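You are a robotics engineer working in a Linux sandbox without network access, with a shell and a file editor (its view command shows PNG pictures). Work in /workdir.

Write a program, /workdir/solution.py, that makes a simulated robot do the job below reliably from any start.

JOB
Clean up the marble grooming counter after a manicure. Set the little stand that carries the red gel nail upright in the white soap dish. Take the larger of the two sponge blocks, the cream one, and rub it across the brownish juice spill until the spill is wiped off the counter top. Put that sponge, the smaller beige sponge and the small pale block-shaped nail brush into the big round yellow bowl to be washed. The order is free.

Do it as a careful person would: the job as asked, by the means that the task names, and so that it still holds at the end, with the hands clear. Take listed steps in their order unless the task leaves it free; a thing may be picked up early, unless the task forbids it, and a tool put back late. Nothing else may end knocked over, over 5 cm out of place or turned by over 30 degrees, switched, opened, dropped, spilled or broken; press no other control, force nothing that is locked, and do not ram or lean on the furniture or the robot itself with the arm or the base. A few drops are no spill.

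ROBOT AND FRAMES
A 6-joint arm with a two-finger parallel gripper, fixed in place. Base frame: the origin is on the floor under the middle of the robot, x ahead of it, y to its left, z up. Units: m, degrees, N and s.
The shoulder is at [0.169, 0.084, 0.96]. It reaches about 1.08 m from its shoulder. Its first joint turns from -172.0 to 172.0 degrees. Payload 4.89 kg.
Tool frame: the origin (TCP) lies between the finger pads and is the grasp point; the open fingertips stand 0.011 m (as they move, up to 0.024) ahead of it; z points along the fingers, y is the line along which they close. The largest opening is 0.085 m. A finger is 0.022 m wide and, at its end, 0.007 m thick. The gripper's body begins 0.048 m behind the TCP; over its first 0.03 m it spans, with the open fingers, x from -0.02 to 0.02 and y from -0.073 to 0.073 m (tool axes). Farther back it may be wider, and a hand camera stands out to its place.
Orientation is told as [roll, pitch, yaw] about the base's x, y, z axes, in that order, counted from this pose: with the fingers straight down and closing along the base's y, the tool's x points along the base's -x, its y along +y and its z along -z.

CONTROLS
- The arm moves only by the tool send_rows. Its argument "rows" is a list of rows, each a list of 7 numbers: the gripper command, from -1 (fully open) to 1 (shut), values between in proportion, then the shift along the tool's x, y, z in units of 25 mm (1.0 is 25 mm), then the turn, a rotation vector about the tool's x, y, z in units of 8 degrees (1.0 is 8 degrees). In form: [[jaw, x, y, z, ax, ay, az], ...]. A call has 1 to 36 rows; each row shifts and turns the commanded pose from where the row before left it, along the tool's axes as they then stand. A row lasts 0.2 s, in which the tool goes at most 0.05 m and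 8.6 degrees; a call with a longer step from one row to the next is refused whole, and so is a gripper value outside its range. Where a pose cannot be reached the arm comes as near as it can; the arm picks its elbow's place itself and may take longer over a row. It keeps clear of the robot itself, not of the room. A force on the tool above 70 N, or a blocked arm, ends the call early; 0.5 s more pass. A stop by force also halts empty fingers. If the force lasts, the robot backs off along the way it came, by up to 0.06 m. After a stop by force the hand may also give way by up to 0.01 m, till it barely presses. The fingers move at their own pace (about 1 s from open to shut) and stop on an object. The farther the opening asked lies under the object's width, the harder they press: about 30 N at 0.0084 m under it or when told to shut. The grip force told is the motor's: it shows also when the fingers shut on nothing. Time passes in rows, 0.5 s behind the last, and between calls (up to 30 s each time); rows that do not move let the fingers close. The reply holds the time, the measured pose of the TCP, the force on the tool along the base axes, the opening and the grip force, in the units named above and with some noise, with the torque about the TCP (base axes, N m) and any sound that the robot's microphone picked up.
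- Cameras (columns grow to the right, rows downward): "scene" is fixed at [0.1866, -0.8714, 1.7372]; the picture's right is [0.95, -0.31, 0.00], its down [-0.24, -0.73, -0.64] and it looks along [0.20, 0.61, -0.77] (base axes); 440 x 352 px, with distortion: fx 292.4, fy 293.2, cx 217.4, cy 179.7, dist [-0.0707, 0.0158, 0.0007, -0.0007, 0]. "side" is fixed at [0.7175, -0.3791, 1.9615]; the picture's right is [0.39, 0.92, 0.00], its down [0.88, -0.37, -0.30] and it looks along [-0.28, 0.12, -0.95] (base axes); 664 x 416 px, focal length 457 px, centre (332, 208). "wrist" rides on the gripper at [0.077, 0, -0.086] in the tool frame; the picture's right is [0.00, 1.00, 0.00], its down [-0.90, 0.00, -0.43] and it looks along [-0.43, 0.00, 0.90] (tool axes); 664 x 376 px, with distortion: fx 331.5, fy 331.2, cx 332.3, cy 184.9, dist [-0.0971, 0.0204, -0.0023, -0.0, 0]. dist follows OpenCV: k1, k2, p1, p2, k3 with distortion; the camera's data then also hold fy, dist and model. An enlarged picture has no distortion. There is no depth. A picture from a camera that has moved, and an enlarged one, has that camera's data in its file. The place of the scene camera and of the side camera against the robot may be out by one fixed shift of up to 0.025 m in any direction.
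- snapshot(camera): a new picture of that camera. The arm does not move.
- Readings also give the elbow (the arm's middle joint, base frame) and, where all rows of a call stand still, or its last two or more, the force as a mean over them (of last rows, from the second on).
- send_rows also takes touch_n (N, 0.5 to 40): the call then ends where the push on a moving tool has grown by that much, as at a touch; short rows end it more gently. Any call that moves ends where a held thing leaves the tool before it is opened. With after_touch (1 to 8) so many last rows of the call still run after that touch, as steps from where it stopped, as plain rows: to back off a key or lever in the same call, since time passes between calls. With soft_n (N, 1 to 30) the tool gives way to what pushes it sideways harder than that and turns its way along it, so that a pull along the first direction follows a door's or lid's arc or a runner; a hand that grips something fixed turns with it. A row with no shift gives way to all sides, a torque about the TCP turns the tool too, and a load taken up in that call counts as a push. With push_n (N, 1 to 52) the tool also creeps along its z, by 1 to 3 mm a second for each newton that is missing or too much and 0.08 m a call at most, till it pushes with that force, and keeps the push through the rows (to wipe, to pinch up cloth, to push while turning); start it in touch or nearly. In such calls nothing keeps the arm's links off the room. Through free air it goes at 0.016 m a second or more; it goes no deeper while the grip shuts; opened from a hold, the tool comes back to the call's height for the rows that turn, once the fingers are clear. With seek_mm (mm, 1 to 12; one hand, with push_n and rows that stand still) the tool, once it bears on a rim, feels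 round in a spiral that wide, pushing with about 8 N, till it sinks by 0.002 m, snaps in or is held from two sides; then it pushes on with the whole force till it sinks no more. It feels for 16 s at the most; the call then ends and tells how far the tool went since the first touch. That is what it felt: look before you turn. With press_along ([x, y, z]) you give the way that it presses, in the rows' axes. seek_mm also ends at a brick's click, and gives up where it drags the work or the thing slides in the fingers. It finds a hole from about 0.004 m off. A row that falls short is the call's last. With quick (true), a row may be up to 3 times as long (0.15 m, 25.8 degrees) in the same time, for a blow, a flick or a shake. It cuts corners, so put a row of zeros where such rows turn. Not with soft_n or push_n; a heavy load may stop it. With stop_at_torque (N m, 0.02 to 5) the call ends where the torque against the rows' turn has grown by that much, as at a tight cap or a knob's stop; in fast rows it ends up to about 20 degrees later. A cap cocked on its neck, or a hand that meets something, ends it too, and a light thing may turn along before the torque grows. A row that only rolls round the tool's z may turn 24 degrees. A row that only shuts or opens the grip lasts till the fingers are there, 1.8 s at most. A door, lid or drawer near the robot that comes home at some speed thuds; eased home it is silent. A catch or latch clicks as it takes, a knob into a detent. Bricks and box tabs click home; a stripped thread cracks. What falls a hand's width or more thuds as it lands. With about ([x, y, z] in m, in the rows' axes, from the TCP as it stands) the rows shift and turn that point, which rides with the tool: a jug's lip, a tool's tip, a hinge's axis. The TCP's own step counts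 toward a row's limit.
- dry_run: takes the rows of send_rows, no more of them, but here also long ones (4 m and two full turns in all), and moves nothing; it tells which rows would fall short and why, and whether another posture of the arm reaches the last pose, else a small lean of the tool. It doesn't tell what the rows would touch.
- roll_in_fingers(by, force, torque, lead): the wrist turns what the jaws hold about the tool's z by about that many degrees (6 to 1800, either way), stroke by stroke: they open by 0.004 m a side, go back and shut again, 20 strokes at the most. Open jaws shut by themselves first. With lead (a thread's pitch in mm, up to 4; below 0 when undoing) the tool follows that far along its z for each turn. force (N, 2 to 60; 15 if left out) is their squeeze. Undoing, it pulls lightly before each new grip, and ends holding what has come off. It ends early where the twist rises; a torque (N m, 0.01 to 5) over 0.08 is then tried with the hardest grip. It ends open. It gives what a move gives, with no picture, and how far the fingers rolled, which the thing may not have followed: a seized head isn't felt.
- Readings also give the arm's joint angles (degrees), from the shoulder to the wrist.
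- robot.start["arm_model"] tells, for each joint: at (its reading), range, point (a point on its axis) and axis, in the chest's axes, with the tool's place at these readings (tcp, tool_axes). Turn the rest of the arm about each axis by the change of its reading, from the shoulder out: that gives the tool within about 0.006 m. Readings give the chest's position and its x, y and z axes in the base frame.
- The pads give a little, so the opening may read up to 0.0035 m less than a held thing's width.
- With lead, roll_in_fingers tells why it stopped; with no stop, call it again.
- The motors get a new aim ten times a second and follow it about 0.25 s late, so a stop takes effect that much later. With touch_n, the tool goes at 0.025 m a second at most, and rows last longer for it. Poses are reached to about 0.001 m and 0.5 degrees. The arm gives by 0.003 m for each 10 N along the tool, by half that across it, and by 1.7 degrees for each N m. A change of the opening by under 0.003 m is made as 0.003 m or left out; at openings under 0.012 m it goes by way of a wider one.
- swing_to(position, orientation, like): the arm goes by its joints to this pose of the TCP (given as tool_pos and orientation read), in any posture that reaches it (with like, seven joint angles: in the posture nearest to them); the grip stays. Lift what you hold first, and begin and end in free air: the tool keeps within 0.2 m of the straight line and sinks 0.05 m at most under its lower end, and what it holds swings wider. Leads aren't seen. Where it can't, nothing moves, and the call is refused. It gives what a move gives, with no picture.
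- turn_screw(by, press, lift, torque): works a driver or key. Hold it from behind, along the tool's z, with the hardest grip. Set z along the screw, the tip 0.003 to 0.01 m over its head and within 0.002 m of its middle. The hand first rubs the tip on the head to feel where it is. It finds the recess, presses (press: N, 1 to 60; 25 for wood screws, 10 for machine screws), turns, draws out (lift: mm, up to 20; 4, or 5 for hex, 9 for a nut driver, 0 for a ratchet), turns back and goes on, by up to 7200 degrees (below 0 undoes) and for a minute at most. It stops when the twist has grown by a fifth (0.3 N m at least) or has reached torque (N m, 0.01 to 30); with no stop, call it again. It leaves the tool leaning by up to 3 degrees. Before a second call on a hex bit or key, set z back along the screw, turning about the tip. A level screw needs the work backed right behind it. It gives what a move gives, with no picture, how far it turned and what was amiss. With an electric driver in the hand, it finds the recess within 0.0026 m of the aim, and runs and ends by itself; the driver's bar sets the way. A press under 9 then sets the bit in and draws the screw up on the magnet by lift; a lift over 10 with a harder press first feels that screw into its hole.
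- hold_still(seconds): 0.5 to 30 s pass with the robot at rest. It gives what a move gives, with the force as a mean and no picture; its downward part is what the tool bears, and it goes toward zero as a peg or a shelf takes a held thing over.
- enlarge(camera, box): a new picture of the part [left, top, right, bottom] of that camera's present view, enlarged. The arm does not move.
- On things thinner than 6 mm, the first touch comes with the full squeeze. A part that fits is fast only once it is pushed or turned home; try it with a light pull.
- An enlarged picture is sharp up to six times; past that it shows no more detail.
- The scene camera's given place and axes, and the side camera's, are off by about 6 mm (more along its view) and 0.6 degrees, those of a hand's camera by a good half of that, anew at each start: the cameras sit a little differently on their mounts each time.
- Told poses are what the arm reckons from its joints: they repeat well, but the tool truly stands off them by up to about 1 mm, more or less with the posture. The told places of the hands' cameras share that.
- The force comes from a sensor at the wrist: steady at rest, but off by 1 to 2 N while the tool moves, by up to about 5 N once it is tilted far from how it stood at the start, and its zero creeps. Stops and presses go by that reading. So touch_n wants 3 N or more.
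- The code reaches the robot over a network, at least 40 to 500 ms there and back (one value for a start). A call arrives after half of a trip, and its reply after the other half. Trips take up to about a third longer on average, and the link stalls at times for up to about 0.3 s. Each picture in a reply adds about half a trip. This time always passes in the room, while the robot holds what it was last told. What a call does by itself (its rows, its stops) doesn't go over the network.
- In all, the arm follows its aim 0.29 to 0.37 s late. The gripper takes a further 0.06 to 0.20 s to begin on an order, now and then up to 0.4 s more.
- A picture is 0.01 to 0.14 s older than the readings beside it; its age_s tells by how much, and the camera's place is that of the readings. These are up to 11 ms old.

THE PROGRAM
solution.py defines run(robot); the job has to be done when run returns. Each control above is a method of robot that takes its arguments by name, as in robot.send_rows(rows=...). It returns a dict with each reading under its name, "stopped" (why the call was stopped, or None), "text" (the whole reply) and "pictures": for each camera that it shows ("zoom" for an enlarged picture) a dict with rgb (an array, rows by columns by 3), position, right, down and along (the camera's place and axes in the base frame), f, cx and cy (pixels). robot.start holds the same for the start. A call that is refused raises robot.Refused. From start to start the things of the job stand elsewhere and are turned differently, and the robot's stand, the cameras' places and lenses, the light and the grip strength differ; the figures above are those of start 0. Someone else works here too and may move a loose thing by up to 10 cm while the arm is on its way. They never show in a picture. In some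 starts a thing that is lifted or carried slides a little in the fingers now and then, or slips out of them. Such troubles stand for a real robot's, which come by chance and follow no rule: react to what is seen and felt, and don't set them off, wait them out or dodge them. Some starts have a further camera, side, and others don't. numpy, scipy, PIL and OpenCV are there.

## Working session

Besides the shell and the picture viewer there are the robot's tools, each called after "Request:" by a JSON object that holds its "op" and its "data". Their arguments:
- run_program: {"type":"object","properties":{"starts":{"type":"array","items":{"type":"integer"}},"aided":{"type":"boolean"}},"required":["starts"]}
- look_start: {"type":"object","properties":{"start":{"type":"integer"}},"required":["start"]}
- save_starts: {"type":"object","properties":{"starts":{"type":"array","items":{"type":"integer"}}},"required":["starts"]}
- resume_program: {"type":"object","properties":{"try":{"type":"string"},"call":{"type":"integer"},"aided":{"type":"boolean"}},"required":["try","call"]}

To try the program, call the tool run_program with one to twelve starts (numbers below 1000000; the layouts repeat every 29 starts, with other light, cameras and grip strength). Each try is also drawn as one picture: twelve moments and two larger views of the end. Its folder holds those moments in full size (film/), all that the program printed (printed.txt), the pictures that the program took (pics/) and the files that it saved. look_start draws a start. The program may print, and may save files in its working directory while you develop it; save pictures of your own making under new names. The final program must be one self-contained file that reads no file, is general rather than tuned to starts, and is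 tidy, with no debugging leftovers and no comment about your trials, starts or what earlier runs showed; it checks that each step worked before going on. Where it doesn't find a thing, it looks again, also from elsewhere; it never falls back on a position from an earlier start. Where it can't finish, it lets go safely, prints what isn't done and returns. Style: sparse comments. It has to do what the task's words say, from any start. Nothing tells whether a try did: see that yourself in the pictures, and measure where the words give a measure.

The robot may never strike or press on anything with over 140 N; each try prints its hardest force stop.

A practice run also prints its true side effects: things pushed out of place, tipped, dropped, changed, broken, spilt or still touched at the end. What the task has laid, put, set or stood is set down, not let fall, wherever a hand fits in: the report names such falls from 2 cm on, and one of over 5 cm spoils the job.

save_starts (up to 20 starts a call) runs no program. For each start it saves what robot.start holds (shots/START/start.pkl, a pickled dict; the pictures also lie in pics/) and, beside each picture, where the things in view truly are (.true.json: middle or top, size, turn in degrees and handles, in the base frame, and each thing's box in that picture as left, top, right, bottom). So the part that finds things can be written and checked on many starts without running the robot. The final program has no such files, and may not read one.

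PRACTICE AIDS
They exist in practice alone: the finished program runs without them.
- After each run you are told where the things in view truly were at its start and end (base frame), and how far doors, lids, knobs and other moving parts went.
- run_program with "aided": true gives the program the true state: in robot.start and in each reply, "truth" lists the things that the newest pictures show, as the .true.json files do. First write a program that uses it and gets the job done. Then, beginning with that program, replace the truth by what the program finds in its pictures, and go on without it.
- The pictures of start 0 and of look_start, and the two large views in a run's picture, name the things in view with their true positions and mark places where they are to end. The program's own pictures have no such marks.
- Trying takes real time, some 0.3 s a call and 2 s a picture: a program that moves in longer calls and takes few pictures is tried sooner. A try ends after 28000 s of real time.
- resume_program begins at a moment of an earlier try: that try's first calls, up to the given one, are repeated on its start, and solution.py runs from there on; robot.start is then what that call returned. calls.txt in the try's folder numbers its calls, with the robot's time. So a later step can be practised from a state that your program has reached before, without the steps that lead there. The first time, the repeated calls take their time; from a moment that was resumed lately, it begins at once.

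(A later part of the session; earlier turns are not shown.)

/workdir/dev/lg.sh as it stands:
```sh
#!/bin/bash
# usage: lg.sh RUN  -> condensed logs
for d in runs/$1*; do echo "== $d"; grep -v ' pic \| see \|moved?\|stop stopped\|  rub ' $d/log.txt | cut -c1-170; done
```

Request:
{"op": "run_program", "data": {"starts": [0,3,4,6,9]}}

```text
start 0: the program ran to its end; ended at 567 s after 332 calls; force stops 0; side effects: none; picture: runs/010_start0/film.png
truly, at the start (base frame, m): gel nail stand middle [0.803, -0.247, 0.856], turned 171.0 degrees; soap dish top [0.233, -0.559, 0.845], turned -45.0 degrees; face sponge middle [0.53, -0.742, 0.855]; spinbowl top [0.75, -0.113, 0.844], turned -45.0 degrees; makeup sponge middle [0.495, -0.354, 0.854]; nail brush middle [0.41, -0.348, 0.846], turned -126.0 degrees
truly, at the end (base frame, m): gel nail stand middle [0.233, -0.559, 0.86], turned 153.0 degrees; soap dish top [0.233, -0.559, 0.845], turned -45.0 degrees; face sponge middle [0.753, -0.091, 0.859]; spinbowl top [0.746, -0.114, 0.844], turned -46.0 degrees; makeup sponge middle [0.724, -0.155, 0.858]; nail brush middle [0.765, -0.151, 0.85], turned -102.0 degrees; soap dish middle [0.233, -0.559, 0.863], turned -45.0 degrees; hair dryer switch middle [0.21, -0.761, 0.882], turned to -0.0 degrees (shut 0.0, open 50.0); hair dryer middle [0.254, -0.727, 0.882], turned 175.0 degrees; hairbrush middle [0.043, -0.722, 0.86], turned -130.0 degrees; flosser hose middle [0.518, -0.647, 0.918]; flosser wand middle [0.541, -0.569, 1.056], turned -135.0 degrees; flosser dial middle [0.559, -0.545, 0.89], turned to 0.0 degrees (shut 0.0, open 180.0); hair dryer cord middle [0.245, -0.949, 0.855]; water flosser middle [0.608, -0.594, 0.929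], turned -135.0 degrees; demister switch middle [0.59, -0.774, 1.125], turned to -0.0 degrees (shut 0.0, open 50.0)
truly, parts that move: flosser dial turns from 0 (shut) to 180 (open) degrees: 0 at the start, 0 to 0 on the way, 0 at the end; demister switch turns from 0 (shut) to 50 (open) degrees: -0 at the start, -0 to -0 on the way, -0 at the end; nail lamp button slides from 0 (shut) to 3 (open) mm: -0 at the start, -0 to -0 on the way, -0 at the end; third brown hair serum pump slides from 0 (shut) to 13 (open) mm: -0 at the start, -0 to -0 on the way, -0 at the end; hair dryer switch turns from 0 (shut) to 50 (open) degrees: -0 at the start, -0 to -0 on the way, -0 at the end; roller heater switch turns from 0 (shut) to 50 (open) degrees: -0 at the start, -0 to -0 on the way, -0 at the end; roller heater lid turns from 0 (shut) to 105 (open) degrees: -0 at the start, -0 to -0 on the way, -0 at the end; towel warmer dial turns from 0 (shut) to 180 (open) degrees: 0 at the start, 0 to 0 on the way, 0 at the end
{'brush': np.True_, 'small sponge': np.True_, 'stand': True, 'large sponge': np.True_, 'spill': True}

start 3: the program ran to its end; ended at 573 s after 308 calls; force stops 0; side effects: none; picture: runs/010_start3/film.png
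truly, at the start (base frame, m): gel nail stand middle [0.783, 0.058, 0.856], turned 88.0 degrees; soap dish top [0.34, -0.452, 0.845], turned -45.0 degrees; face sponge middle [0.637, -0.636, 0.855]; spinbowl top [0.856, -0.007, 0.844], turned -45.0 degrees; makeup sponge middle [0.601, -0.247, 0.854]; nail brush middle [0.598, -0.341, 0.846], turned 96.0 degrees
truly, at the end (base frame, m): gel nail stand middle [0.338, -0.454, 0.86], turned 47.0 degrees; soap dish top [0.34, -0.452, 0.845], turned -45.0 degrees; face sponge middle [0.869, 0.015, 0.859]; spinbowl top [0.856, -0.007, 0.844], turned -45.0 degrees; makeup sponge middle [0.843, -0.05, 0.858]; nail brush middle [0.569, -0.373, 0.846], turned 104.0 degrees; soap dish middle [0.34, -0.452, 0.863], turned -45.0 degrees; hair dryer middle [0.36, -0.621, 0.882], turned 175.0 degrees; hairbrush middle [0.15, -0.616, 0.86], turned -130.0 degrees; flosser hose middle [0.625, -0.54, 0.918]; creams drawer middle [0.341, -0.605, 0.65], slid to 0.0 (shut 0.0, open 0.343); flosser wand middle [0.647, -0.463, 1.056], turned -135.0 degrees; flosser dial middle [0.665, -0.439, 0.89], turned to 0.0 degrees (shut 0.0, open 180.0); hair dryer cord middle [0.351, -0.842, 0.855]; water flosser middle [0.714, -0.488, 0.929], turned -135.0 degrees
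truly, parts that move: hair dryer switch turns from 0 (shut) to 50 (open) degrees: -0 at the start, -0 to -0 on the way, -0 at the end; demister switch turns from 0 (shut) to 50 (open) degrees: -0 at the start, -0 to -0 on the way, -0 at the end; flosser dial turns from 0 (shut) to 180 (open) degrees: 0 at the start, 0 to 0 on the way, 0 at the end; nail lamp button slides from 0 (shut) to 3 (open) mm: -0 at the start, -0 to -0 on the way, -0 at the end; roller heater switch turns from 0 (shut) to 50 (open) degrees: -0 at the start, -0 to -0 on the way, -0 at the end; roller heater lid turns from 0 (shut) to 105 (open) degrees: -0 at the start, -0 to -0 on the way, -0 at the end; towel warmer dial turns from 0 (shut) to 180 (open) degrees: 0 at the start, 0 to 0 on the way, 0 at the end; curlers drawer slides from 0 (shut) to 343 (open) mm: 0 at the start, 0 to 0 on the way, 0 at the end
{'brush': np.False_, 'small sponge': np.True_, 'stand': True, 'large sponge': np.True_, 'spill': True}

start 4: the program ran to its end; ended at 470 s after 234 calls; force stops 0; side effects: none; picture: runs/010_start4/film.png
truly, at the start (base frame, m): gel nail stand middle [0.65, -0.004, 0.856], turned 175.0 degrees; soap dish top [0.234, -0.488, 0.845], turned -45.0 degrees; face sponge middle [0.531, -0.672, 0.855]; spinbowl top [0.754, -0.044, 0.844], turned -45.0 degrees; makeup sponge middle [0.495, -0.283, 0.854]; nail brush middle [0.395, -0.274, 0.846], turned 151.0 degrees; soap dish middle [0.234, -0.488, 0.863], turned -45.0 degrees
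truly, at the end (base frame, m): gel nail stand middle [0.23, -0.492, 0.86], turned -120.0 degrees; soap dish top [0.234, -0.488, 0.845], turned -45.0 degrees; face sponge middle [0.762, -0.076, 0.859]; spinbowl top [0.754, -0.044, 0.844], turned -45.0 degrees; makeup sponge middle [0.473, -0.26, 0.854]; nail brush middle [0.723, -0.029, 0.85], turned -175.0 degrees; soap dish middle [0.234, -0.488, 0.863], turned -45.0 degrees; hair dryer switch middle [0.21, -0.69, 0.882], turned to -0.0 degrees (shut 0.0, open 50.0); hair dryer middle [0.254, -0.656, 0.882], turned 175.0 degrees; hairbrush middle [0.044, -0.651, 0.86], turned -130.0 degrees; flosser hose middle [0.519, -0.576, 0.918]; creams drawer middle [0.235, -0.64, 0.65], slid to 0.0 (shut 0.0, open 0.343); flosser wand middle [0.541, -0.498, 1.056], turned -135.0 degrees; flosser dial middle [0.559, -0.474, 0.89], turned to 0.0 degrees (shut 0.0, open 180.0); hair dryer cord middle [0.245, -0.878, 0.855]; water flosser middle [0.608, -0.523, 0.929], turned -135.0 degrees
truly, parts that move: flosser dial turns from 0 (shut) to 180 (open) degrees: 0 at the start, 0 to 0 on the way, 0 at the end; demister switch turns from 0 (shut) to 50 (open) degrees: -0 at the start, -0 to -0 on the way, -0 at the end; nail lamp button slides from 0 (shut) to 3 (open) mm: -0 at the start, -0 to -0 on the way, -0 at the end; hair dryer switch turns from 0 (shut) to 50 (open) degrees: -0 at the start, -0 to -0 on the way, -0 at the end; roller heater switch turns from 0 (shut) to 50 (open) degrees: -0 at the start, -0 to -0 on the way, -0 at the end; roller heater lid turns from 0 (shut) to 105 (open) degrees: -0 at the start, -0 to -0 on the way, -0 at the end; wax warmer lid turns from 0 (shut) to 105 (open) degrees: -0 at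 the start, -0 to -0 on the way, -0 at the end; wax warmer dial turns from 0 (shut) to 180 (open) degrees: 0 at the start, 0 to 0 on the way, 0 at the end
{'brush': np.True_, 'small sponge': np.False_, 'stand': True, 'large sponge': np.True_, 'spill': True}

start 6: the program ran to its end; ended at 437 s after 288 calls; force stops 0; side effects: none; picture: runs/010_start6/film.png
truly, at the start (base frame, m): gel nail stand middle [0.701, -0.002, 0.856], turned 70.0 degrees; soap dish top [0.127, -0.523, 0.845], turned -45.0 degrees; face sponge middle [0.425, -0.707, 0.855]; spinbowl top [0.643, -0.078, 0.844], turned -45.0 degrees; makeup sponge middle [0.389, -0.318, 0.854]; nail brush middle [0.473, -0.445, 0.846], turned 40.0 degrees; flosser wand middle [0.435, -0.534, 1.056], turned -135.0 degrees; nail lamp button middle [0.608, -0.367, 0.932], slid to -0.0 (shut 0.0, open 0.003)
truly, at the end (base frame, m): gel nail stand middle [0.701, -0.002, 0.856], turned 70.0 degrees; soap dish top [0.127, -0.523, 0.845], turned -45.0 degrees; face sponge middle [0.667, -0.077, 0.859]; spinbowl top [0.643, -0.078, 0.844], turned -45.0 degrees; makeup sponge middle [0.617, -0.118, 0.858]; nail brush middle [0.619, -0.052, 0.85], turned 45.0 degrees; drip bowl middle [0.643, -0.078, 0.884], turned -45.0 degrees; heated roller middle [0.792, 0.029, 0.871], turned -45.0 degrees; heated roller middle [0.827, 0.092, 0.871], turned -45.0 degrees; heated roller middle [0.785, 0.135, 0.871], turned -45.0 degrees; roller heater switch middle [0.789, -0.166, 0.863], turned to -0.0 degrees (shut 0.0, open 50.0); roller heater lid middle [0.884, -0.177, 0.934], turned to -0.0 degrees (shut 0.0, open 105.0); roller heater middle [0.877, -0.169, 0.87], turned -135.0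 degrees; rinsing cup middle [0.87, 0.191, 0.885], turned -45.0 degrees; wax warmer dial middle [0.983, 0.078, 0.892], turned to 0.0 degrees (shut 0.0, open 180.0); wax warmer lid middle [1.045, 0.016, 0.962], turned to -0.0 degrees (shut 0.0, open 105.0)
truly, parts that move: nail lamp button slides from 0 (shut) to 3 (open) mm: -0 at the start, -0 to -0 on the way, -0 at the end; demister switch turns from 0 (shut) to 50 (open) degrees: -0 at the start, -0 to -0 on the way, -0 at the end; flosser dial turns from 0 (shut) to 180 (open) degrees: 0 at the start, 0 to 0 on the way, 0 at the end; hair dryer switch turns from 0 (shut) to 50 (open) degrees: -0 at the start, -0 to -0 on the way, -0 at the end; roller heater switch turns from 0 (shut) to 50 (open) degrees: -0 at the start, -0 to -0 on the way, -0 at the end; roller heater lid turns from 0 (shut) to 105 (open) degrees: -0 at the start, -0 to -0 on the way, -0 at the end; wax warmer lid turns from 0 (shut) to 105 (open) degrees: -0 at the start, -0 to -0 on the way, -0 at the end; wax warmer dial turns from 0 (shut) to 180 (open) degrees: 0 at the start, 0 to 0 on the way, 0 at the end
{'brush': np.True_, 'small sponge': np.True_, 'stand': np.False_, 'large sponge': np.True_, 'spill': True}

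start 9: the program ran to its end; ended at 675 s after 374 calls; force stops 0; side effects: none; picture: runs/010_start9/film.png
truly, at the start (base frame, m): gel nail stand middle [0.692, -0.054, 0.856], turned -95.0 degrees; soap dish top [0.269, -0.452, 0.845], turned -45.0 degrees; face sponge middle [0.566, -0.636, 0.855]; spinbowl top [0.792, -0.002, 0.844], turned -45.0 degrees; makeup sponge middle [0.53, -0.247, 0.854]; nail brush middle [0.578, -0.416, 0.846], turned 20.0 degrees; flosser wand middle [0.577, -0.463, 1.056], turned -135.0 degrees; soap dish middle [0.269, -0.452, 0.863], turned -45.0 degrees
truly, at the end (base frame, m): gel nail stand middle [0.267, -0.455, 0.86], turned -46.0 degrees; soap dish top [0.269, -0.452, 0.845], turned -45.0 degrees; face sponge middle [0.796, -0.033, 0.859]; spinbowl top [0.794, -0.006, 0.844], turned -45.0 degrees; makeup sponge middle [0.508, -0.225, 0.854]; nail brush middle [0.763, 0.016, 0.85], turned 1.0 degrees; soap dish middle [0.269, -0.452, 0.863], turned -45.0 degrees; hair dryer switch middle [0.245, -0.655, 0.882], turned to -0.0 degrees (shut 0.0, open 50.0); hair dryer middle [0.289, -0.621, 0.882], turned 175.0 degrees; hairbrush middle [0.079, -0.616, 0.86], turned -130.0 degrees; flosser hose middle [0.554, -0.54, 0.918]; creams drawer middle [0.271, -0.605, 0.65], slid to 0.0 (shut 0.0, open 0.343); flosser wand middle [0.577, -0.463, 1.056], turned -135.0 degrees; flosser dial middle [0.595, -0.439, 0.89], turned to 0.0 degrees (shut 0.0, open 180.0); hair dryer cord middle [0.28, -0.842, 0.855]; water flosser middle [0.644, -0.488, 0.929], turned -135.0 degrees
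truly, parts that move: flosser dial turns from 0 (shut) to 180 (open) degrees: 0 at the start, 0 to 0 on the way, 0 at the end; demister switch turns from 0 (shut) to 50 (open) degrees: -0 at the start, -0 to -0 on the way, -0 at the end; nail lamp button slides from 0 (shut) to 3 (open) mm: -0 at the start, -0 to -0 on the way, -0 at the end; hair dryer switch turns from 0 (shut) to 50 (open) degrees: -0 at the start, -0 to -0 on the way, -0 at the end; roller heater lid turns from 0 (shut) to 105 (open) degrees: -0 at the start, -0 to -0 on the way, -0 at the end; roller heater switch turns from 0 (shut) to 50 (open) degrees: -0 at the start, -0 to -0 on the way, -0 at the end; wax warmer dial turns from 0 (shut) to 180 (open) degrees: 0 at the start, 0 to 0 on the way, 0 at the end; wax warmer lid turns from 0 (shut) to 105 (open) degrees: -0 at the start, -0 to -0 on the way, -0 at the end
{'brush': np.True_, 'small sponge': np.False_, 'stand': True, 'large sponge': np.True_, 'spill': True}
```

```bash
cd /workdir && dev/lg.sh 010_start0; dev/lg.sh 010_start3 | head -40
```

```text
== runs/010_start0
   27 frame 45 [ 0.3394 -0.3394  0.8409] [ 0.0019  0.0027 -0.0027  0.0024  0.0039 -0.0038] 10
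   56 grasp brush [   0.044    -0.057     0.0249 -171.        0.        0.    ] w 0.024 0.046 room 0.02228 0
   68 down True [ 0.0005 -0.0003 -0.0038 -0.1     0.1     0.2   ] rise -0.0006378
   71 grip 0 22
   73 MISHAP brush the grip missed [   0.0444   -0.057     0.0247 -170.6      -0.1      -0.1   ] 0.0464 0.1
   80 grasp brush [  -0.0118   -0.0518    0.0249 -171.        0.        0.    ] w 0.024 0.046 room 0.03 0
   92 down True [-0.0002 -0.0002 -0.0042  0.2     0.     -0.1   ] rise -0.0009696
   96 grip 0.0242 30.3
   98 MISHAP brush no free place [  -0.0125   -0.0514    0.0948 -171.3       0.        0.1   ] 0.0242 29.8
   98 MISHAP brush no free place [  -0.0125   -0.0514    0.0948 -171.3       0.        0.1   ] 0.0242 29.8
   98 MISHAP brush no free place [  -0.0125   -0.0514    0.0948 -171.3       0.        0.1   ] 0.0242 29.8
   98 MISHAP brush no free place [  -0.0125   -0.0514    0.0948 -171.3       0.        0.1   ] 0.0242 29.8
   98 MISHAP brush no free place [  -0.0125   -0.0514    0.0948 -171.3       0.        0.1   ] 0.0242 29.8
   98 MISHAP brush no free place [  -0.0125   -0.0514    0.0948 -171.3       0.        0.1   ] 0.0242 29.8
   98 MISHAP brush no free place [  -0.0125   -0.0514    0.0948 -171.3       0.        0.1   ] 0.0242 29.8
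   98 MISHAP brush no free place [  -0.0125   -0.0514    0.0948 -171.3       0.        0.1   ] 0.0242 29.8
   98 MISHAP brush no free place [  -0.0125   -0.0514    0.0948 -171.3       0.        0.1   ] 0.0242 29.8
  145 grasp small sponge [   0.1007   -0.1208    0.0328 -160.        0.        0.    ] w 0.02583 0.063 room 0.03 0
  158 down False [ 0.0002 -0.0002  0.001   0.2     0.1     0.1   ] rise 0
  160 grip 0.0265 3.6
  188 set small sponge True [   0.4145   -0.1417    0.0377 -150.       -0.4       0.    ] [-0.001  -0.0015 -0.003  -0.1    -0.2    -0.1   ]
  205 grasp stand [  0.3925  -0.2647   0.0367  35.     -10.       0.    ] w 0.0132 0.0352 room 0.007218 0.5947
  221 down False [ 0.0002 -0.0002 -0.0005 -0.2     0.     -0.1   ] rise 0
  222 grip 0.0129 29.8
  240 set stand True [ -0.2321  -0.0807   0.0414  18.     -10.       0.    ] [ 0.0001  0.0005 -0.0013 -0.1    -0.1     0.    ]
  266 grasp large sponge [-0.149  -0.4207  0.0317 -5.      0.      0.    ] w 0.03843 0.083 room 0.01331 0.04858
  279 down False [-0.0003 -0.0001 -0.0001 -0.      0.     -0.1   ] rise 0
  281 grip 0.0382 6.4
  293 wipe True [-0.0633 -0.1464  0.0335 25.      0.     -0.1   ] [-0.0003 -0.0005  0.0022  0.4    -0.1     0.2   ] 6
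  305 left 0 unseen 0
  308 left 0 unseen 0
  327 set large sponge True [  0.469   -0.1209   0.0408 -60.       0.       9.1   ] [-0.0013 -0.0013 -0.0002 -0.2     0.2    -0.    ]
  502 grasp brush [  -0.0102   -0.0709    0.0249 -180.        0.        0.    ] w 0.024 0.046 room 0.03 0
  516 down True [ 0.0001 -0.0001 -0.0029  0.1    -0.2     0.1   ] rise 0.0002617
  519 grip 0.0242 30
  546 set brush True [   0.4311   -0.1627    0.0572 -150.        0.1       4.55  ] [ 0.002  -0.0012 -0.0101  0.      0.1    -0.05  ]
== runs/010_start3
   29 frame 44.6 [ 0.3366 -0.3366  0.8399] [ 0.0013 -0.0031 -0.0019 -0.0022 -0.0001 -0.0036] 10
   56 grasp brush [   0.1815   -0.1865    0.0249 -128.        0.        0.    ] w 0.024 0.046 room 0.03 0
   68 down True [-0.0002 -0.0002 -0.0035 -0.3    -0.1     0.1   ] rise -0.000326
   72 grip 0.024 26.7
   74 MISHAP brush no free place [   0.1822   -0.1866    0.0955 -127.8      -0.1      -0.3   ] 0.024 26.4
   74 MISHAP brush no free place [   0.1822   -0.1866    0.0955 -127.8      -0.1      -0.3   ] 0.024 26.4
   74 MISHAP brush no free place [   0.1822   -0.1866    0.0955 -127.8      -0.1      -0.3   ] 0.024 26.4
   74 MISHAP brush no free place [   0.1822   -0.1866    0.0955 -127.8      -0.1      -0.3   ] 0.024 26.4
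   74 MISHAP brush no free place [   0.1822   -0.1866    0.0955 -127.8      -0.1      -0.3   ] 0.024 26.4
   74 MISHAP brush no free place [   0.1822   -0.1866    0.0955 -127.8      -0.1      -0.3   ] 0.024 26.4
   74 MISHAP brush no free place [   0.1822   -0.1866    0.0955 -127.8      -0.1      -0.3   ] 0.024 26.4
   74 MISHAP brush no free place [   0.1822   -0.1866    0.0955 -127.8      -0.1      -0.3   ] 0.024 26.4
   74 MISHAP brush no free place [   0.1822   -0.1866    0.0955 -127.8      -0.1      -0.3   ] 0.024 26.4
   74 MISHAP brush no free place [   0.1822   -0.1866    0.0955 -127.8      -0.1      -0.3   ] 0.024 26.4
  122 grasp small sponge [   0.2497   -0.1218    0.0328 -160.        0.        0.    ] w 0.02583 0.063 room 0.03 0
  136 down False [-0.0002 -0.0003  0.0003  0.4     0.2    -0.2   ] rise 0
  139 grip 0.0253 4.1
  161 set small sponge True [   0.5678   -0.1492    0.0377 -160.        0.        0.    ] [ 0.0006 -0.0006 -0.0015 -0.2     0.      0.    ]
  201 grasp stand [  0.5919  -0.0283   0.0375 -76.     -30.       0.    ] w 0.0132 0.0416 room 0.0002406 1.683
  214 down False [-0.0001  0.0008 -0.0001  0.1     0.     -0.1   ] rise 0
  216 grip 0.0128 27
  231 set stand True [ -0.0822  -0.0789   0.0425 -87.     -30.       0.    ] [ 0.0002  0.0007 -0.0011 -0.      0.     -0.1   ]
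  258 grasp large sponge [ 0.0026 -0.424   0.0317 -5.      0.      0.    ] w 0.03843 0.083 room 0.009955 0.2831
  271 down False [-0.0002 -0.0001 -0.0002  0.      0.      0.    ] rise 0
  273 grip 0.0381 7
  284 wipe True [  0.0393  -0.1487   0.0335 -35.      -0.2      0.    ] [-0.0003  0.0002  0.002   0.1     0.     -0.1   ] 9
  305 left 0 unseen 0
  309 left 0 unseen 0
  326 set large sponge True [  0.621   -0.1246   0.0408 -70.      -0.2      9.0334] [ 0.0004  0.0001 -0.0017 -0.1     0.4     0.3666]
  507 grasp brush [   0.1403   -0.1893    0.0249 -121.        0.        0.    ] w 0.024 0.046 room 0.02907 0
  520 down True [-0.0001 -0.0008 -0.003  -0.2     0.3     0.    ] rise 0.0001648
  524 grip 0.024 27.1
  526 MISHAP brush no free place [   0.1409   -0.1891    0.0947 -120.8       0.       -0.2   ] 0.024 26.8
  526 MISHAP brush no free place [   0.1409   -0.1891    0.0947 -120.8       0.       -0.2   ] 0.024 26.8
  526 MISHAP brush no free place [   0.1409   -0.1891    0.0947 -120.8       0.       -0.2   ] 0.024 26.8
  526 MISHAP brush no free place [   0.1409   -0.1891    0.0947 -120.8       0.       -0.2   ] 0.024 26.8
  526 MISHAP brush no free place [   0.1409   -0.1891    0.0947 -120.8       0.       -0.2   ] 0.024 26.8
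  526 MISHAP brush no free place [   0.1409   -0.1891    0.0947 -120.8       0.       -0.2   ] 0.024 26.8
  526 MISHAP brush no free place [   0.1409   -0.1891    0.0947 -120.8       0.       -0.2   ] 0.024 26.8
```

```bash
cd /workdir && awk '$1>=96' runs/010_start0/log.txt | grep -v 'MISHAP\|  rub' | cut -c1-110 | awk '$1<150 || $1>325' | head -120
```

```text
   96 grip 0.0242 30.3
  134 stop stopped in row 18: the force on the tool changed by as much as was asked; the commanded pose now li
  140 pic 15 [   0.09   -0.12    0.16 -179.9     0.      0.  ]
  140   see 15 small sponge 0 0.94 [ 0.101 -0.121  0.   ] 20
  145 pic 16 [  0.1   -0.13   0.16 -80.1    0.1   -0.  ]
  145   see 16 small sponge 0 0.94 [ 0.101 -0.121  0.   ] 20
  145 grasp small sponge [   0.1007   -0.1208    0.0328 -160.        0.        0.    ] w 0.02583 0.063 room 0.
  327 stop stopped in row 4: the force on the tool changed by as much as was asked; the commanded pose now lie
  327 set large sponge True [  0.469   -0.1209   0.0408 -60.       0.       9.1   ] [-0.0013 -0.0013 -0.0002 -
  332 pic 35 [  0.47  -0.12   0.19 -60.2    0.1   -0.1 ]
  332   see 35 large sponge p 0.86 [ 0.467 -0.11   0.032] 115
  337 pic 36 [  0.45  -0.16   0.21 -20.1   -0.2   19.8 ]
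  337   see 36 large sponge p 0.86 [ 0.472 -0.118  0.004] 120
  347 pic 37 [-0.14 -0.18  0.22  0.   30.1  20.3 ]
  347   see 37 dish p 0.91 [-0.23  -0.084  0.   ] 99
  350 pic 38 [-0.28 -0.16  0.22 -0.3  29.7  19.8 ]
  350   see 38 dish p 0.88 [-0.231 -0.082  0.   ] 90
  352 pic 39 [-0.13 -0.12  0.24 -0.2   0.3  20.2 ]
  352   see 39 dish p 0.53 [-0.228 -0.08   0.   ] 90
  356 pic 40 [-0.27 -0.18  0.25 -0.   14.7  -0.2 ]
  356   see 40 dish p 0.91 [-0.231 -0.081  0.   ] 93
  359 pic 41 [-0.03 -0.16  0.25 -0.1   0.2  -0.1 ]
  359   see 41 dish p 0.43 [ 0.318 -0.156  0.   ] 75
  363 pic 42 [ 0.31 -0.16  0.21 -0.1   0.1   0.2 ]
  363   see 42 dish p 0.44 [ 0.28  -0.234  0.   ] 30
  366 pic 43 [ 0.27 -0.24  0.21 40.   -0.2   0.  ]
  366   see 43 dish p 0.31 [ 0.364 -0.184  0.   ] 99
  366   see 43 dish p 0.39 [ 0.275 -0.147  0.   ] 69
  369 pic 44 [ 0.34 -0.16  0.2  79.9   0.2  20.2 ]
  369   see 44 dish p 0.29 [ 0.379 -0.177  0.   ] 114
  369   see 44 dish p 0.38 [ 0.293 -0.148  0.   ] 63
  373 pic 45 [ 0.29 -0.15  0.21 -0.1  -0.4  -0.1 ]
  373   see 45 dish p 0.32 [ 0.278 -0.236  0.   ] 33
  373   see 45 dish p 0.49 [ 0.278 -0.235  0.   ] 36
  380 pic 46 [-0.41 -0.08  0.24 -0.1  30.2   0.  ]
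  380   see 46 dish p 0.46 [-0.528 -0.06   0.   ] 18
  382 pic 47 [-0.44 -0.06  0.19 -0.1  30.3  -0.  ]
  382   see 47 dish p 0.47 [-0.528 -0.057  0.   ] 15
  385 pic 48 [-0.49 -0.12  0.2   0.1  14.8  20.1 ]
  385   see 48 dish p 0.37 [-0.535 -0.075  0.   ] 12
  385   see 48 dish p 0.46 [-0.536 -0.074  0.   ] 15
  389 pic 49 [ -0.5   -0.02   0.2  -40.1    0.2  -20.  ]
  389   see 49 dish p 0.25 [-0.535 -0.076  0.   ] 9
  389   see 49 dish p 0.36 [-0.541 -0.036  0.   ] 39
  393 pic 50 [  -0.48   -0.06    0.2  -120.     -0.2   -19.9 ]
  393   see 50 dish p 0.26 [-0.526 -0.038  0.   ] 45
  393   see 50 dish p 0.35 [-0.519 -0.051  0.   ] 12
  397 pic 51 [  -0.19   -0.26    0.24 -119.8     0.2    20.1 ]
  397   see 51 dish p 0.56 [-0.062 -0.439  0.   ] 132
  401 pic 52 [  -0.15   -0.37    0.18 -179.9    29.9    19.9 ]
  401   see 52 dish p 0.46 [-0.008 -0.374  0.   ] 72
  405 pic 53 [  -0.     -0.18    0.22 -180.     30.2    20.  ]
  405   see 53 dish p 0.60 [ 0.184 -0.232  0.   ] 153
  408 pic 54 [   0.1    -0.17    0.18 -179.9    29.7    20.1 ]
  408   see 54 dish p 0.45 [ 0.195 -0.233  0.   ] 141
  410 pic 55 [   0.2    -0.17    0.2  -179.7     0.2    19.9 ]
  410   see 55 dish p 0.35 [ 0.253 -0.237  0.   ] 57
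  410   see 55 dish p 0.44 [ 0.217 -0.237  0.   ] 120
  413 pic 56 [   0.22   -0.24    0.21 -200.1     0.1    -0.1 ]
  413   see 56 dish p 0.27 [ 0.226 -0.246  0.   ] 162
  413   see 56 dish p 0.35 [ 0.287 -0.155  0.   ] 42
  420 pic 57 [  -0.38   -0.35    0.24 -199.7     0.     20.  ]
  420   see 57 dish p 0.44 [-0.441 -0.451  0.   ] 138
  423 pic 58 [  -0.43   -0.38    0.2  -219.9    15.     20.2 ]
  423   see 58 dish p 0.46 [-0.447 -0.454  0.   ] 153
  428 pic 59 [  -0.46   -0.35    0.18 -299.6    29.8   -19.8 ]
  428   see 59 dish p 0.30 [-0.356 -0.417  0.   ] 45
  428   see 59 dish p 0.41 [-0.465 -0.446  0.   ] 165
  430 pic 60 [  -0.48   -0.34    0.18 -299.9    30.    -20.3 ]
  430   see 60 dish p 0.39 [-0.466 -0.445  0.   ] 165
  430   see 60 dish p 0.42 [-0.468 -0.444  0.   ] 165
  433 pic 61 [  -0.39   -0.37    0.18 -279.8    30.     20.3 ]
  433   see 61 dish p 0.29 [-0.352 -0.439  0.   ] 105
  433   see 61 dish p 0.49 [-0.507 -0.324  0.   ] 21
  441 pic 62 [   0.1    -0.38    0.32 -239.9    15.3    20.3 ]
  441   see 62 dish p 0.38 [ 0.102 -0.468  0.   ] 0
  443 pic 63 [   0.14   -0.4     0.2  -240.     14.6    19.6 ]
  443   see 63 dish p 0.43 [ 0.045 -0.375  0.   ] 93
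  450 pic 64 [   0.     -0.15    0.2  -120.    -30.1    20.4 ]
  450   see 64 dish p 0.46 [ 0.012 -0.306  0.   ] 45
  454 pic 65 [   0.11   -0.27    0.18 -160.1   -30.4     0.1 ]
  454   see 65 dish p 0.39 [ 0.061 -0.349  0.   ] 81
  458 pic 66 [   0.33   -0.03    0.26 -160.      0.1    -0.1 ]
  458   see 66 dish p 0.47 [ 0.292 -0.225  0.   ] 60
  461 pic 67 [   0.3    -0.22    0.21 -160.      0.1    -0.1 ]
  461   see 67 dish p 0.41 [ 0.296 -0.235  0.   ] 12
  464 pic 68 [   0.24   -0.2     0.2  -120.2     0.     19.9 ]
  464   see 68 dish p 0.33 [ 0.283 -0.233  0.   ] 30
  464   see 68 dish p 0.47 [ 0.286 -0.233  0.   ] 48
  467 pic 69 [  0.23  -0.26   0.2  -60.1   -0.2   20.  ]
  467   see 69 dish p 0.33 [ 0.358 -0.17   0.   ] 99
  467   see 69 dish p 0.38 [ 0.367 -0.166  0.   ] 129
  471 pic 70 [ 0.38 -0.23  0.2  20.   -0.1  20.1 ]
  471   see 70 dish p 0.26 [ 0.392 -0.186  0.   ] 156
  471   see 70 dish p 0.36 [ 0.39  -0.188  0.   ] 156
  475 pic 71 [  0.72  -0.11   0.24  19.9  -14.7    0.1 ]
  475   see 71 dish p 0.34 [ 0.793 -0.293  0.   ] 3
  478 pic 72 [  0.55  -0.21   0.25 -19.9   -0.3    0.1 ]
  478   see 72 dish p 0.42 [ 0.762 -0.309  0.   ] 159
  482 pic 73 [  0.42  -0.39   0.24  39.8    0.1  -20.  ]
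  482   see 73 dish p 0.45 [ 0.455 -0.36   0.   ] 78
  485 pic 74 [  0.32  -0.39   0.24  20.    15.   -19.7 ]
  485   see 74 dish p 0.40 [ 0.331 -0.461  0.   ] 12
  487 pic 75 [  0.3  -0.4   0.2  19.9   0.2 -20. ]
  487   see 75 dish p 0.42 [ 0.269 -0.449  0.   ] 147
  493 pic 76 [   0.3   -0.4    0.2 -120.1  -14.7    0.1]
  493   see 76 dish p 0.25 [ 0.331 -0.452  0.   ] 15
  493   see 76 dish p 0.33 [ 0.346 -0.447  0.   ] 6
  498 pic 77 [  -0.01   -0.08    0.15 -120.     -0.2     0.  ]
  498   see 77 brush 0 0.81 [-0.011 -0.071  0.   ] 1
  502 pic 78 [ -0.    -0.07   0.15 -20.     0.     0.1 ]
  502   see 78 brush 0 0.82 [-0.01  -0.071  0.   ] 0
  502 grasp brush [  -0.0102   -0.0709    0.0249 -180.        0.        0.    ] w 0.024 0.046 room 0.03 0
  510 pic 79 [  -0.01   -0.07    0.09 -180.      0.2     0.  ]
  510   see 79 brush 0 0.90 [-0.011 -0.071  0.   ] 0
  510 moved? brush [-0.0012 -0.0002  0.    ] 0
  516 stop stopped in row 16: the force on the tool changed by as much as was asked; the commanded pose now li
  516 down True [ 0.0001 -0.0001 -0.0029  0.1    -0.2     0.1   ] rise 0.0002617
  519 grip 0.0242 30
  536 pic 80 [   0.43   -0.16    0.17 -150.      0.2     4.5 ]
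```

```bash
cd /workdir && for s in 0 3 4 6 9; do grep ' see 9 \| see 8 ' runs/010_start$s/log.txt | awk '{printf "%s=%s ", $4, ($5=="sponge"||$5=="stand")?$7:$6}'; echo; done; for s in 4 6 9; do dev/lg.sh 010_start$s | uniq -c -f1 | cut -c1-150; done
```

```text
bowl=0.94 flosser=0.74 lamp=0.84 heater=0.86 teal=0.72 dish=0.90 large=0.91 small=0.88 stand=0.63 brush=0.81 spill=1.00 brush=0.85 
bowl=0.95 flosser=0.74 lamp=0.86 heater=0.90 teal=0.71 dish=0.89 large=0.90 small=0.84 stand=0.16 brush=0.79 spill=1.00 brush=0.88 
bowl=0.96 flosser=0.76 lamp=0.85 heater=0.88 teal=0.76 dish=0.90 large=0.80 small=0.85 stand=0.17 brush=0.84 spill=1.00 brush=0.88 
bowl=0.93 flosser=0.75 lamp=0.83 heater=0.88 teal=0.69 dish=0.88 large=0.88 small=0.86 stand=0.73 brush=0.82 spill=1.00 brush=0.90 
bowl=0.94 flosser=0.72 lamp=0.84 heater=0.90 teal=0.74 dish=0.86 large=0.87 small=0.84 stand=0.75 brush=0.78 spill=1.00 brush=0.89 
      1 == runs/010_start4
      1    27 frame 45 [ 0.2916 -0.3133  0.8391] [-0.0018  0.0025 -0.0003 -0.0002  0.0047 -0.0002] 10
      1    54 grasp brush [   0.0985   -0.0455    0.0249 -254.        0.        0.    ] w 0.024 0.046 room 0.03 0
      1    68 down True [-0.0004  0.0002 -0.0023  0.1    -0.1     0.1   ] rise 0.0009372
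      1    71 grip 0.0239 28.1
      1    92 set brush True [   0.5036   -0.1048    0.0299 -220.       -0.1      -6.4556] [ 0.001  -0.0003  0.0011  0.2     0.1     0.1556]
      1   110 grasp small sponge [   0.1647   -0.1223    0.0328 -160.        0.        0.    ] w 0.02583 0.063 room 0.03 0
      1   122 down False [-0.0001 -0.0005  0.0005 -0.      0.2     0.    ] rise 0
      1   124 grip 0.0264 4.6
     10   127 MISHAP small sponge no free place [   0.1646   -0.1218    0.1025 -160.       -0.2      -0.3   ] 0.0264 3.9
      1   241 grasp stand [  0.4722  -0.0347   0.0266 -69.     -20.       0.    ] w 0.034 0.056 room 0.0141 1.04
      1   254 down True [ 0.0008 -0.0016 -0.0038  0.     -0.      0.2   ] rise 0.0002019
      1   257 grip 0.034 28.4
      1   273 MISHAP stand the dish stands elsewhere [ -0.0823  -0.0806   0.2106 -53.8      0.1    -20.3   ] 0.034 28.1
      1   284 set stand True [-0.1634 -0.0829  0.0362  0.     -4.      0.    ] [-0.0001  0.0001 -0.0023  0.1    -0.     -0.2   ]
      1   311 grasp large sponge [-0.0847 -0.4229  0.0317 -5.      0.      0.    ] w 0.03843 0.083 room 0.01107 0.205
      1   323 down False [ 0.0009 -0.0013 -0.0006  0.1     0.1     0.2   ] rise 0
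      1   325 grip 0.0391 6.1
      1   336 wipe True [-0.03   -0.1714  0.033  -5.4     0.      0.2   ] [-0.0009 -0.0009  0.0012  0.      0.     -0.2   ] 9
      2   357 left 0 unseen 0
      1   377 set large sponge True [  0.5046  -0.1593   0.0404 -40.       0.      -8.8341] [-0.0008 -0.0014 -0.0028 -0.1     0.1    -0.0659]
      1   406 grasp small sponge [   0.1651   -0.0904    0.0328 -149.        0.        0.    ] w 0.02583 0.063 room 0.03 0
      1   417 down False [0.0002 0.     0.0001 0.4    0.     0.    ] rise 0
      1   419 grip 0.0264 3.7
     10   422 MISHAP small sponge no free place [   0.1654   -0.0904    0.1021 -149.1      -0.       -0.4   ] 0.0264 3.3
      1 == runs/010_start6
      1    25 frame 45.2 [ 0.2687 -0.2687  0.8401] [ 0.0015 -0.0004  0.0005  0.0057 -0.0036  0.0058] 10
      1    54 grasp brush [  0.0202  -0.2682   0.0245 -95.     -20.       0.    ] w 0.05 0.072 room 0.009511 0.8543
      1    67 down True [ 0.0002 -0.0028 -0.0062 -0.2     0.1    -0.1   ] rise -0.0003005
      1    71 grip 0.0502 40.8
      1    89 set brush True [  0.401   -0.0967   0.0306 -90.       0.       0.    ] [ 0.001  -0.0024  0.001   0.2     0.      0.    ]
      1   109 grasp small sponge [   0.0512   -0.1208    0.0328 -160.        0.        0.    ] w 0.02583 0.063 room 0.03 0
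      1   121 down False [-0.0002 -0.0003 -0.0008  0.4     0.3    -0.1   ] rise 0
      1   123 grip 0.0241 5
      1   146 set small sponge True [   0.3651   -0.142     0.0374 -170.        0.3       0.    ] [ 0.0003 -0.0002 -0.0022  0.     -0.2     0.    ]
      1   164 grasp stand [ 0.498  -0.1184  0.0266 10.     30.      0.    ] w 0.034 0.056 room 0.001741 2.018
      1   164 grasp stand [ 0.498  -0.1184  0.0266 10.     30.      0.    ] w 0.034 0.044 room 0.001741 2.268
      1   164 MISHAP stand no free grasp [   0.5021   -0.0971    0.1438 -109.9     -15.1       0.1   ] 0.0452 0
      1   171 grasp stand [ 0.498  -0.1184  0.0266 10.     30.      0.    ] w 0.034 0.056 room 0.001741 2.018
      1   171 grasp stand [ 0.498  -0.1184  0.0266 10.     30.      0.    ] w 0.034 0.044 room 0.001741 2.268
      1   171 MISHAP stand no free grasp [   0.4836   -0.1221    0.1457 -170.1      -0.1      -0.2   ] 0.0452 0.1
      1   177 grasp stand [ 0.498  -0.1184  0.0266 10.     30.      0.    ] w 0.034 0.056 room 0.001741 2.018
      1   177 grasp stand [ 0.498  -0.1184  0.0266 10.     30.      0.    ] w 0.034 0.044 room 0.001741 2.268
      1   177 MISHAP stand no free grasp [   0.5025   -0.0967    0.1439 -110.1     -15.3       0.3   ] 0.0452 0.1
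      1   184 grasp stand [ 0.498  -0.1184  0.0266 10.     30.      0.    ] w 0.034 0.056 room 0.001741 2.018
      1   184 grasp stand [ 0.498  -0.1184  0.0266 10.     30.      0.    ] w 0.034 0.044 room 0.001741 2.268
      1   184 MISHAP stand no free grasp [   0.4835   -0.1208    0.1456 -170.        0.2      -0.2   ] 0.0452 0.1
      1   191 grasp stand [ 0.498  -0.1184  0.0266 10.     30.      0.    ] w 0.034 0.056 room 0.001741 2.018
      1   191 grasp stand [ 0.498  -0.1184  0.0266 10.     30.      0.    ] w 0.034 0.044 room 0.001741 2.268
      1   191 MISHAP stand no free grasp [   0.5024   -0.0976    0.1442 -110.2     -15.5       0.    ] 0.0452 0
      1   198 grasp stand [ 0.4985 -0.1186  0.0266  7.     30.      0.    ] w 0.034 0.056 room 0.002838 1.941
      1   198 grasp stand [ 0.4985 -0.1186  0.0266  7.     30.      0.    ] w 0.034 0.044 room 0.002838 2.191
      1   198 MISHAP stand no free grasp [   0.4838   -0.121     0.1454 -170.2       0.        0.2   ] 0.0452 0.1
      1   205 grasp stand [ 0.498  -0.1186  0.0266  7.     30.      0.    ] w 0.034 0.056 room 0.002361 1.975
      1   205 grasp stand [ 0.498  -0.1186  0.0266  7.     30.      0.    ] w 0.034 0.044 room 0.002361 2.225
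      1   205 MISHAP stand no free grasp [   0.5023   -0.0975    0.145  -110.      -14.6      -0.1   ] 0.0452 0
      1   212 grasp stand [ 0.498  -0.1184  0.0266 10.     30.      0.    ] w 0.034 0.056 room 0.001741 2.018
      1   212 grasp stand [ 0.498  -0.1184  0.0266 10.     30.      0.    ] w 0.034 0.044 room 0.001741 2.268
      1   212 MISHAP stand no free grasp [   0.4836   -0.1218    0.1453 -169.8       0.2      -0.3   ] 0.0452 0.1
      1   219 grasp stand [ 0.498  -0.1184  0.0266 10.     30.      0.    ] w 0.034 0.056 room 0.001741 2.018
      1   219 grasp stand [ 0.498  -0.1184  0.0266 10.     30.      0.    ] w 0.034 0.044 room 0.001741 2.268
      1   219 MISHAP stand no free grasp [   0.5023   -0.0974    0.1449 -110.1     -15.       -0.1   ] 0.0452 0
      1   226 grasp stand [ 0.498  -0.1181  0.0266 14.     30.      0.    ] w 0.034 0.056 room 0.0002856 2.12
      1   226 grasp stand [ 0.498  -0.1181  0.0266 14.     30.      0.    ] w 0.034 0.044 room 0.0002856 2.37
      1   226 MISHAP stand no free grasp [   0.4836   -0.1218    0.1454 -169.9       0.2      -0.1   ] 0.0452 0
      1   246 grasp large sponge [ -0.2009  -0.42     0.0333  -5.     -10.       0.    ] w 0.03843 0.083 room 0.01477 0.12
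      1   259 down False [-0.0003 -0.0005  0.0008 -0.1    -0.1    -0.3   ] rise 0
      1   261 grip 0.038 5.9
      1   271 wipe True [ -0.1552  -0.1585   0.036  -19.7    -10.1     -0.3   ] [-0.0003 -0.      0.0028 -0.     -0.3     0.    ] 9
      2   292 left 45 unseen 0
      1   301 wipe True [ -0.0757  -0.1638   0.036  -19.2    -10.1     -0.3   ] [-0.0002  0.0007  0.0019 -0.1     0.1    -0.1   ] 3
      1   309 left 28 unseen 0
      1   311 left 34 unseen 0
      1   317 wipe True [ -0.0731  -0.1547   0.036  -19.2    -10.1     -0.3   ] [-0.0001 -0.      0.0023  0.2     0.2     0.2   ] 3
      2   324 left 0 unseen 0
      1   345 set large sponge True [  0.4148  -0.145    0.0691 -90.     -10.1      2.4894] [ 0.0018 -0.0004 -0.0256  0.1    -0.2    -0.0894]
      1   382 grasp stand [ 0.498  -0.1186  0.0266  7.     30.      0.    ] w 0.034 0.056 room 0.002361 1.975
      1   382 grasp stand [ 0.498  -0.1186  0.0266  7.     30.      0.    ] w 0.034 0.044 room 0.002361 2.225
      1   382 MISHAP stand no free grasp [   0.5165   -0.1233    0.1443 -189.7     -14.9      -0.1   ] 0.0657 0
      1   388 grasp stand [ 0.498  -0.1178  0.0266 12.     30.      0.    ] w 0.034 0.056 room 0.001155 2.059
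      1   388 grasp stand [ 0.498  -0.1178  0.0266 12.     30.      0.    ] w 0.034 0.044 room 0.001155 2.309
      1   388 MISHAP stand no free grasp [   0.4873   -0.1273    0.1457 -129.7       0.3      -0.3   ] 0.0657 0.1
      1   394 grasp stand [ 0.4985 -0.1183  0.0266 12.     30.      0.    ] w 0.034 0.056 room 0.001464 2.038
      1   394 grasp stand [ 0.4985 -0.1183  0.0266 12.     30.      0.    ] w 0.034 0.044 room 0.001464 2.288
      1   394 MISHAP stand no free grasp [   0.5178   -0.1221    0.1442 -190.      -15.1       0.1   ] 0.0657 0
      1   400 grasp stand [ 0.498  -0.1178  0.0266 12.     30.      0.    ] w 0.034 0.056 room 0.001155 2.059
      1   400 grasp stand [ 0.498  -0.1178  0.0266 12.     30.      0.    ] w 0.034 0.044 room 0.001155 2.309
      1   400 MISHAP stand no free grasp [   0.4869   -0.1267    0.1451 -129.8      -0.1       0.1   ] 0.0657 0.1
      1   406 grasp stand [ 0.4981 -0.1189  0.0266  1.     30.      0.    ] w 0.034 0.056 room 0.0001111 2.132
      1   406 grasp stand [ 0.4981 -0.1189  0.0266  1.     30.      0.    ] w 0.034 0.044 room 0.0001111 2.382
      1   406 MISHAP stand no free grasp [   0.517    -0.1229    0.1438 -189.6     -15.1      -0.3   ] 0.0657 0.1
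      1   412 grasp stand [ 0.4985 -0.1184  0.0266  9.     30.      0.    ] w 0.034 0.056 room 0.002568 1.96
      1   412 grasp stand [ 0.4985 -0.1184  0.0266  9.     30.      0.    ] w 0.034 0.044 room 0.002568 2.21
      1   412 MISHAP stand no free grasp [   0.4869   -0.1273    0.1463 -129.9      -0.1      -0.3   ] 0.0657 0
      1   418 grasp stand [ 0.498  -0.1183  0.0266 12.     30.      0.    ] w 0.034 0.056 room 0.001007 2.07
      1   418 grasp stand [ 0.498  -0.1183  0.0266 12.     30.      0.    ] w 0.034 0.044 room 0.001007 2.32
      1   418 MISHAP stand no free grasp [   0.517    -0.124     0.1443 -190.      -15.       -0.2   ] 0.0657 0.1
      1   424 grasp stand [ 0.498  -0.1183  0.0266 12.     30.      0.    ] w 0.034 0.056 room 0.001007 2.07
      1   424 grasp stand [ 0.498  -0.1183  0.0266 12.     30.      0.    ] w 0.034 0.044 room 0.001007 2.32
      1   424 MISHAP stand no free grasp [   0.4865   -0.1263    0.1451 -129.8       0.1       0.1   ] 0.0657 0.1
      1   431 grasp stand [ 0.498  -0.1183  0.0266 12.     30.      0.    ] w 0.034 0.056 room 0.001007 2.07
      1   431 grasp stand [ 0.498  -0.1183  0.0266 12.     30.      0.    ] w 0.034 0.044 room 0.001007 2.32
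      1   431 MISHAP stand no free grasp [   0.5175   -0.1224    0.1432 -189.6     -15.2       0.1   ] 0.0657 0.2
      1   437 grasp stand [ 0.4985 -0.1184  0.0266  9.     30.      0.    ] w 0.034 0.056 room 0.002568 1.96
      1   437 grasp stand [ 0.4985 -0.1184  0.0266  9.     30.      0.    ] w 0.034 0.044 room 0.002568 2.21
      1   437 MISHAP stand no free grasp [   0.4875   -0.1265    0.1457 -129.7       0.        0.1   ] 0.0657 0.1
      1 == runs/010_start9
      1    26 frame 44.8 [ 0.3026 -0.3027  0.8403] [-0.0015  0.0033  0.0038 -0.0069 -0.0015 -0.0036] 10
      1    56 grasp brush [   0.116    -0.2718    0.0247 -115.      -30.        0.    ] w 0.05 0.072 room 0.008684 1.032
      1    72 down True [-0.0013 -0.0038 -0.0058 -0.1    -0.      0.2   ] rise -0.0003045
      1    75 grip 0.05 29.5
     10    78 MISHAP brush no free place [   0.131    -0.2396    0.0858 -115.1     -30.        0.3   ] 0.05 29.3
      1   124 grasp small sponge [   0.2002   -0.1218    0.0328 -160.        0.        0.    ] w 0.02583 0.063 room 0.03 0
      1   136 down False [ 0.0001 -0.0001 -0.0006 -0.1     0.1     0.3   ] rise 0
      1   138 grip 0.0252 5.1
     10   141 MISHAP small sponge no free place [   0.2002   -0.1218    0.1021 -160.1       0.3      -0.2   ] 0.0252 4.1
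      1   186 grasp stand [  0.4469  -0.0974   0.0375 -21.     -30.       0.    ] w 0.0132 0.0416 room 0.01521 0.72
      1   201 down False [-0.0006 -0.0002  0.0002 -0.1    -0.1     0.2   ] rise 0
      1   203 grip 0.0128 29.8
      1   210 MISHAP stand it slipped out of the fingers [ -0.0821  -0.0834   0.1073  -1.8    -30.3     -0.4   ] 0 16
      1   217 grasp stand [   0.0149   -0.0867    0.0352 -186.        0.        0.    ] w 0.0132 0.0352 room 0.03 0
      1   231 down False [ 0.0002  0.0001  0.0005 -0.4    -0.3     0.2   ] rise 0
      1   233 grip 0.0128 29.4
      1   243 set stand True [  -0.1308   -0.082     0.0408 -180.       -0.3       0.    ] [-0.0003 -0.0008 -0.0012  0.     -0.1     0.1   ]
      1   271 grasp large sponge [-0.0476 -0.4223  0.0317 -5.      0.      0.    ] w 0.03843 0.083 room 0.01169 0.1618
      1   283 down False [-0.0003 -0.0006  0.      0.      0.      0.1   ] rise 0
      1   285 grip 0.0384 6.7
      1   296 wipe True [ -0.0072  -0.1404   0.0334 -35.       0.4     -0.2   ] [-0.0005 -0.0006  0.0017  0.2     0.     -0.    ] 9
      1   314 left 32 unseen 43
      1   316 left 32 unseen 0
      1   322 wipe True [ -0.0096  -0.1874   0.0334 -34.6      0.4     -0.2   ] [-0.0002 -0.0003  0.0024 -0.2     0.2    -0.1   ] 3
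      1   329 left 0 unseen 29
      1   330 left 0 unseen 0
      1   346 set large sponge True [  0.5428  -0.1484   0.0407 -40.       0.4     -9.0334] [ 0.0009  0.0005 -0.0004 -0.1     0.1     0.4334]
      1   564 grasp brush [   0.093    -0.1901    0.0249 -210.        0.        0.    ] w 0.024 0.046 room 0.02721 0
      1   575 down True [ 0.0002 -0.0006 -0.0029  0.2    -0.2    -0.1   ] rise 0.0002702
      1   578 grip 0.024 30.1
      1   595 set brush True [   0.5484   -0.0979    0.0297 -220.        0.2      -6.4556] [ 0.0018 -0.0002  0.0117 -0.      0.2    -0.1444]
      1   610 grasp small sponge [   0.1998   -0.0917    0.0328 -151.        0.        0.    ] w 0.02583 0.063 room 0.03 0
      1   623 down False [ 0.0004  0.0001 -0.0006 -0.      0.1     0.1   ] rise 0
      1   624 grip 0.0252 4.7
     10   627 MISHAP small sponge no free place [   0.2003   -0.0916    0.1023 -151.        0.1       0.1   ] 0.0252 4
```

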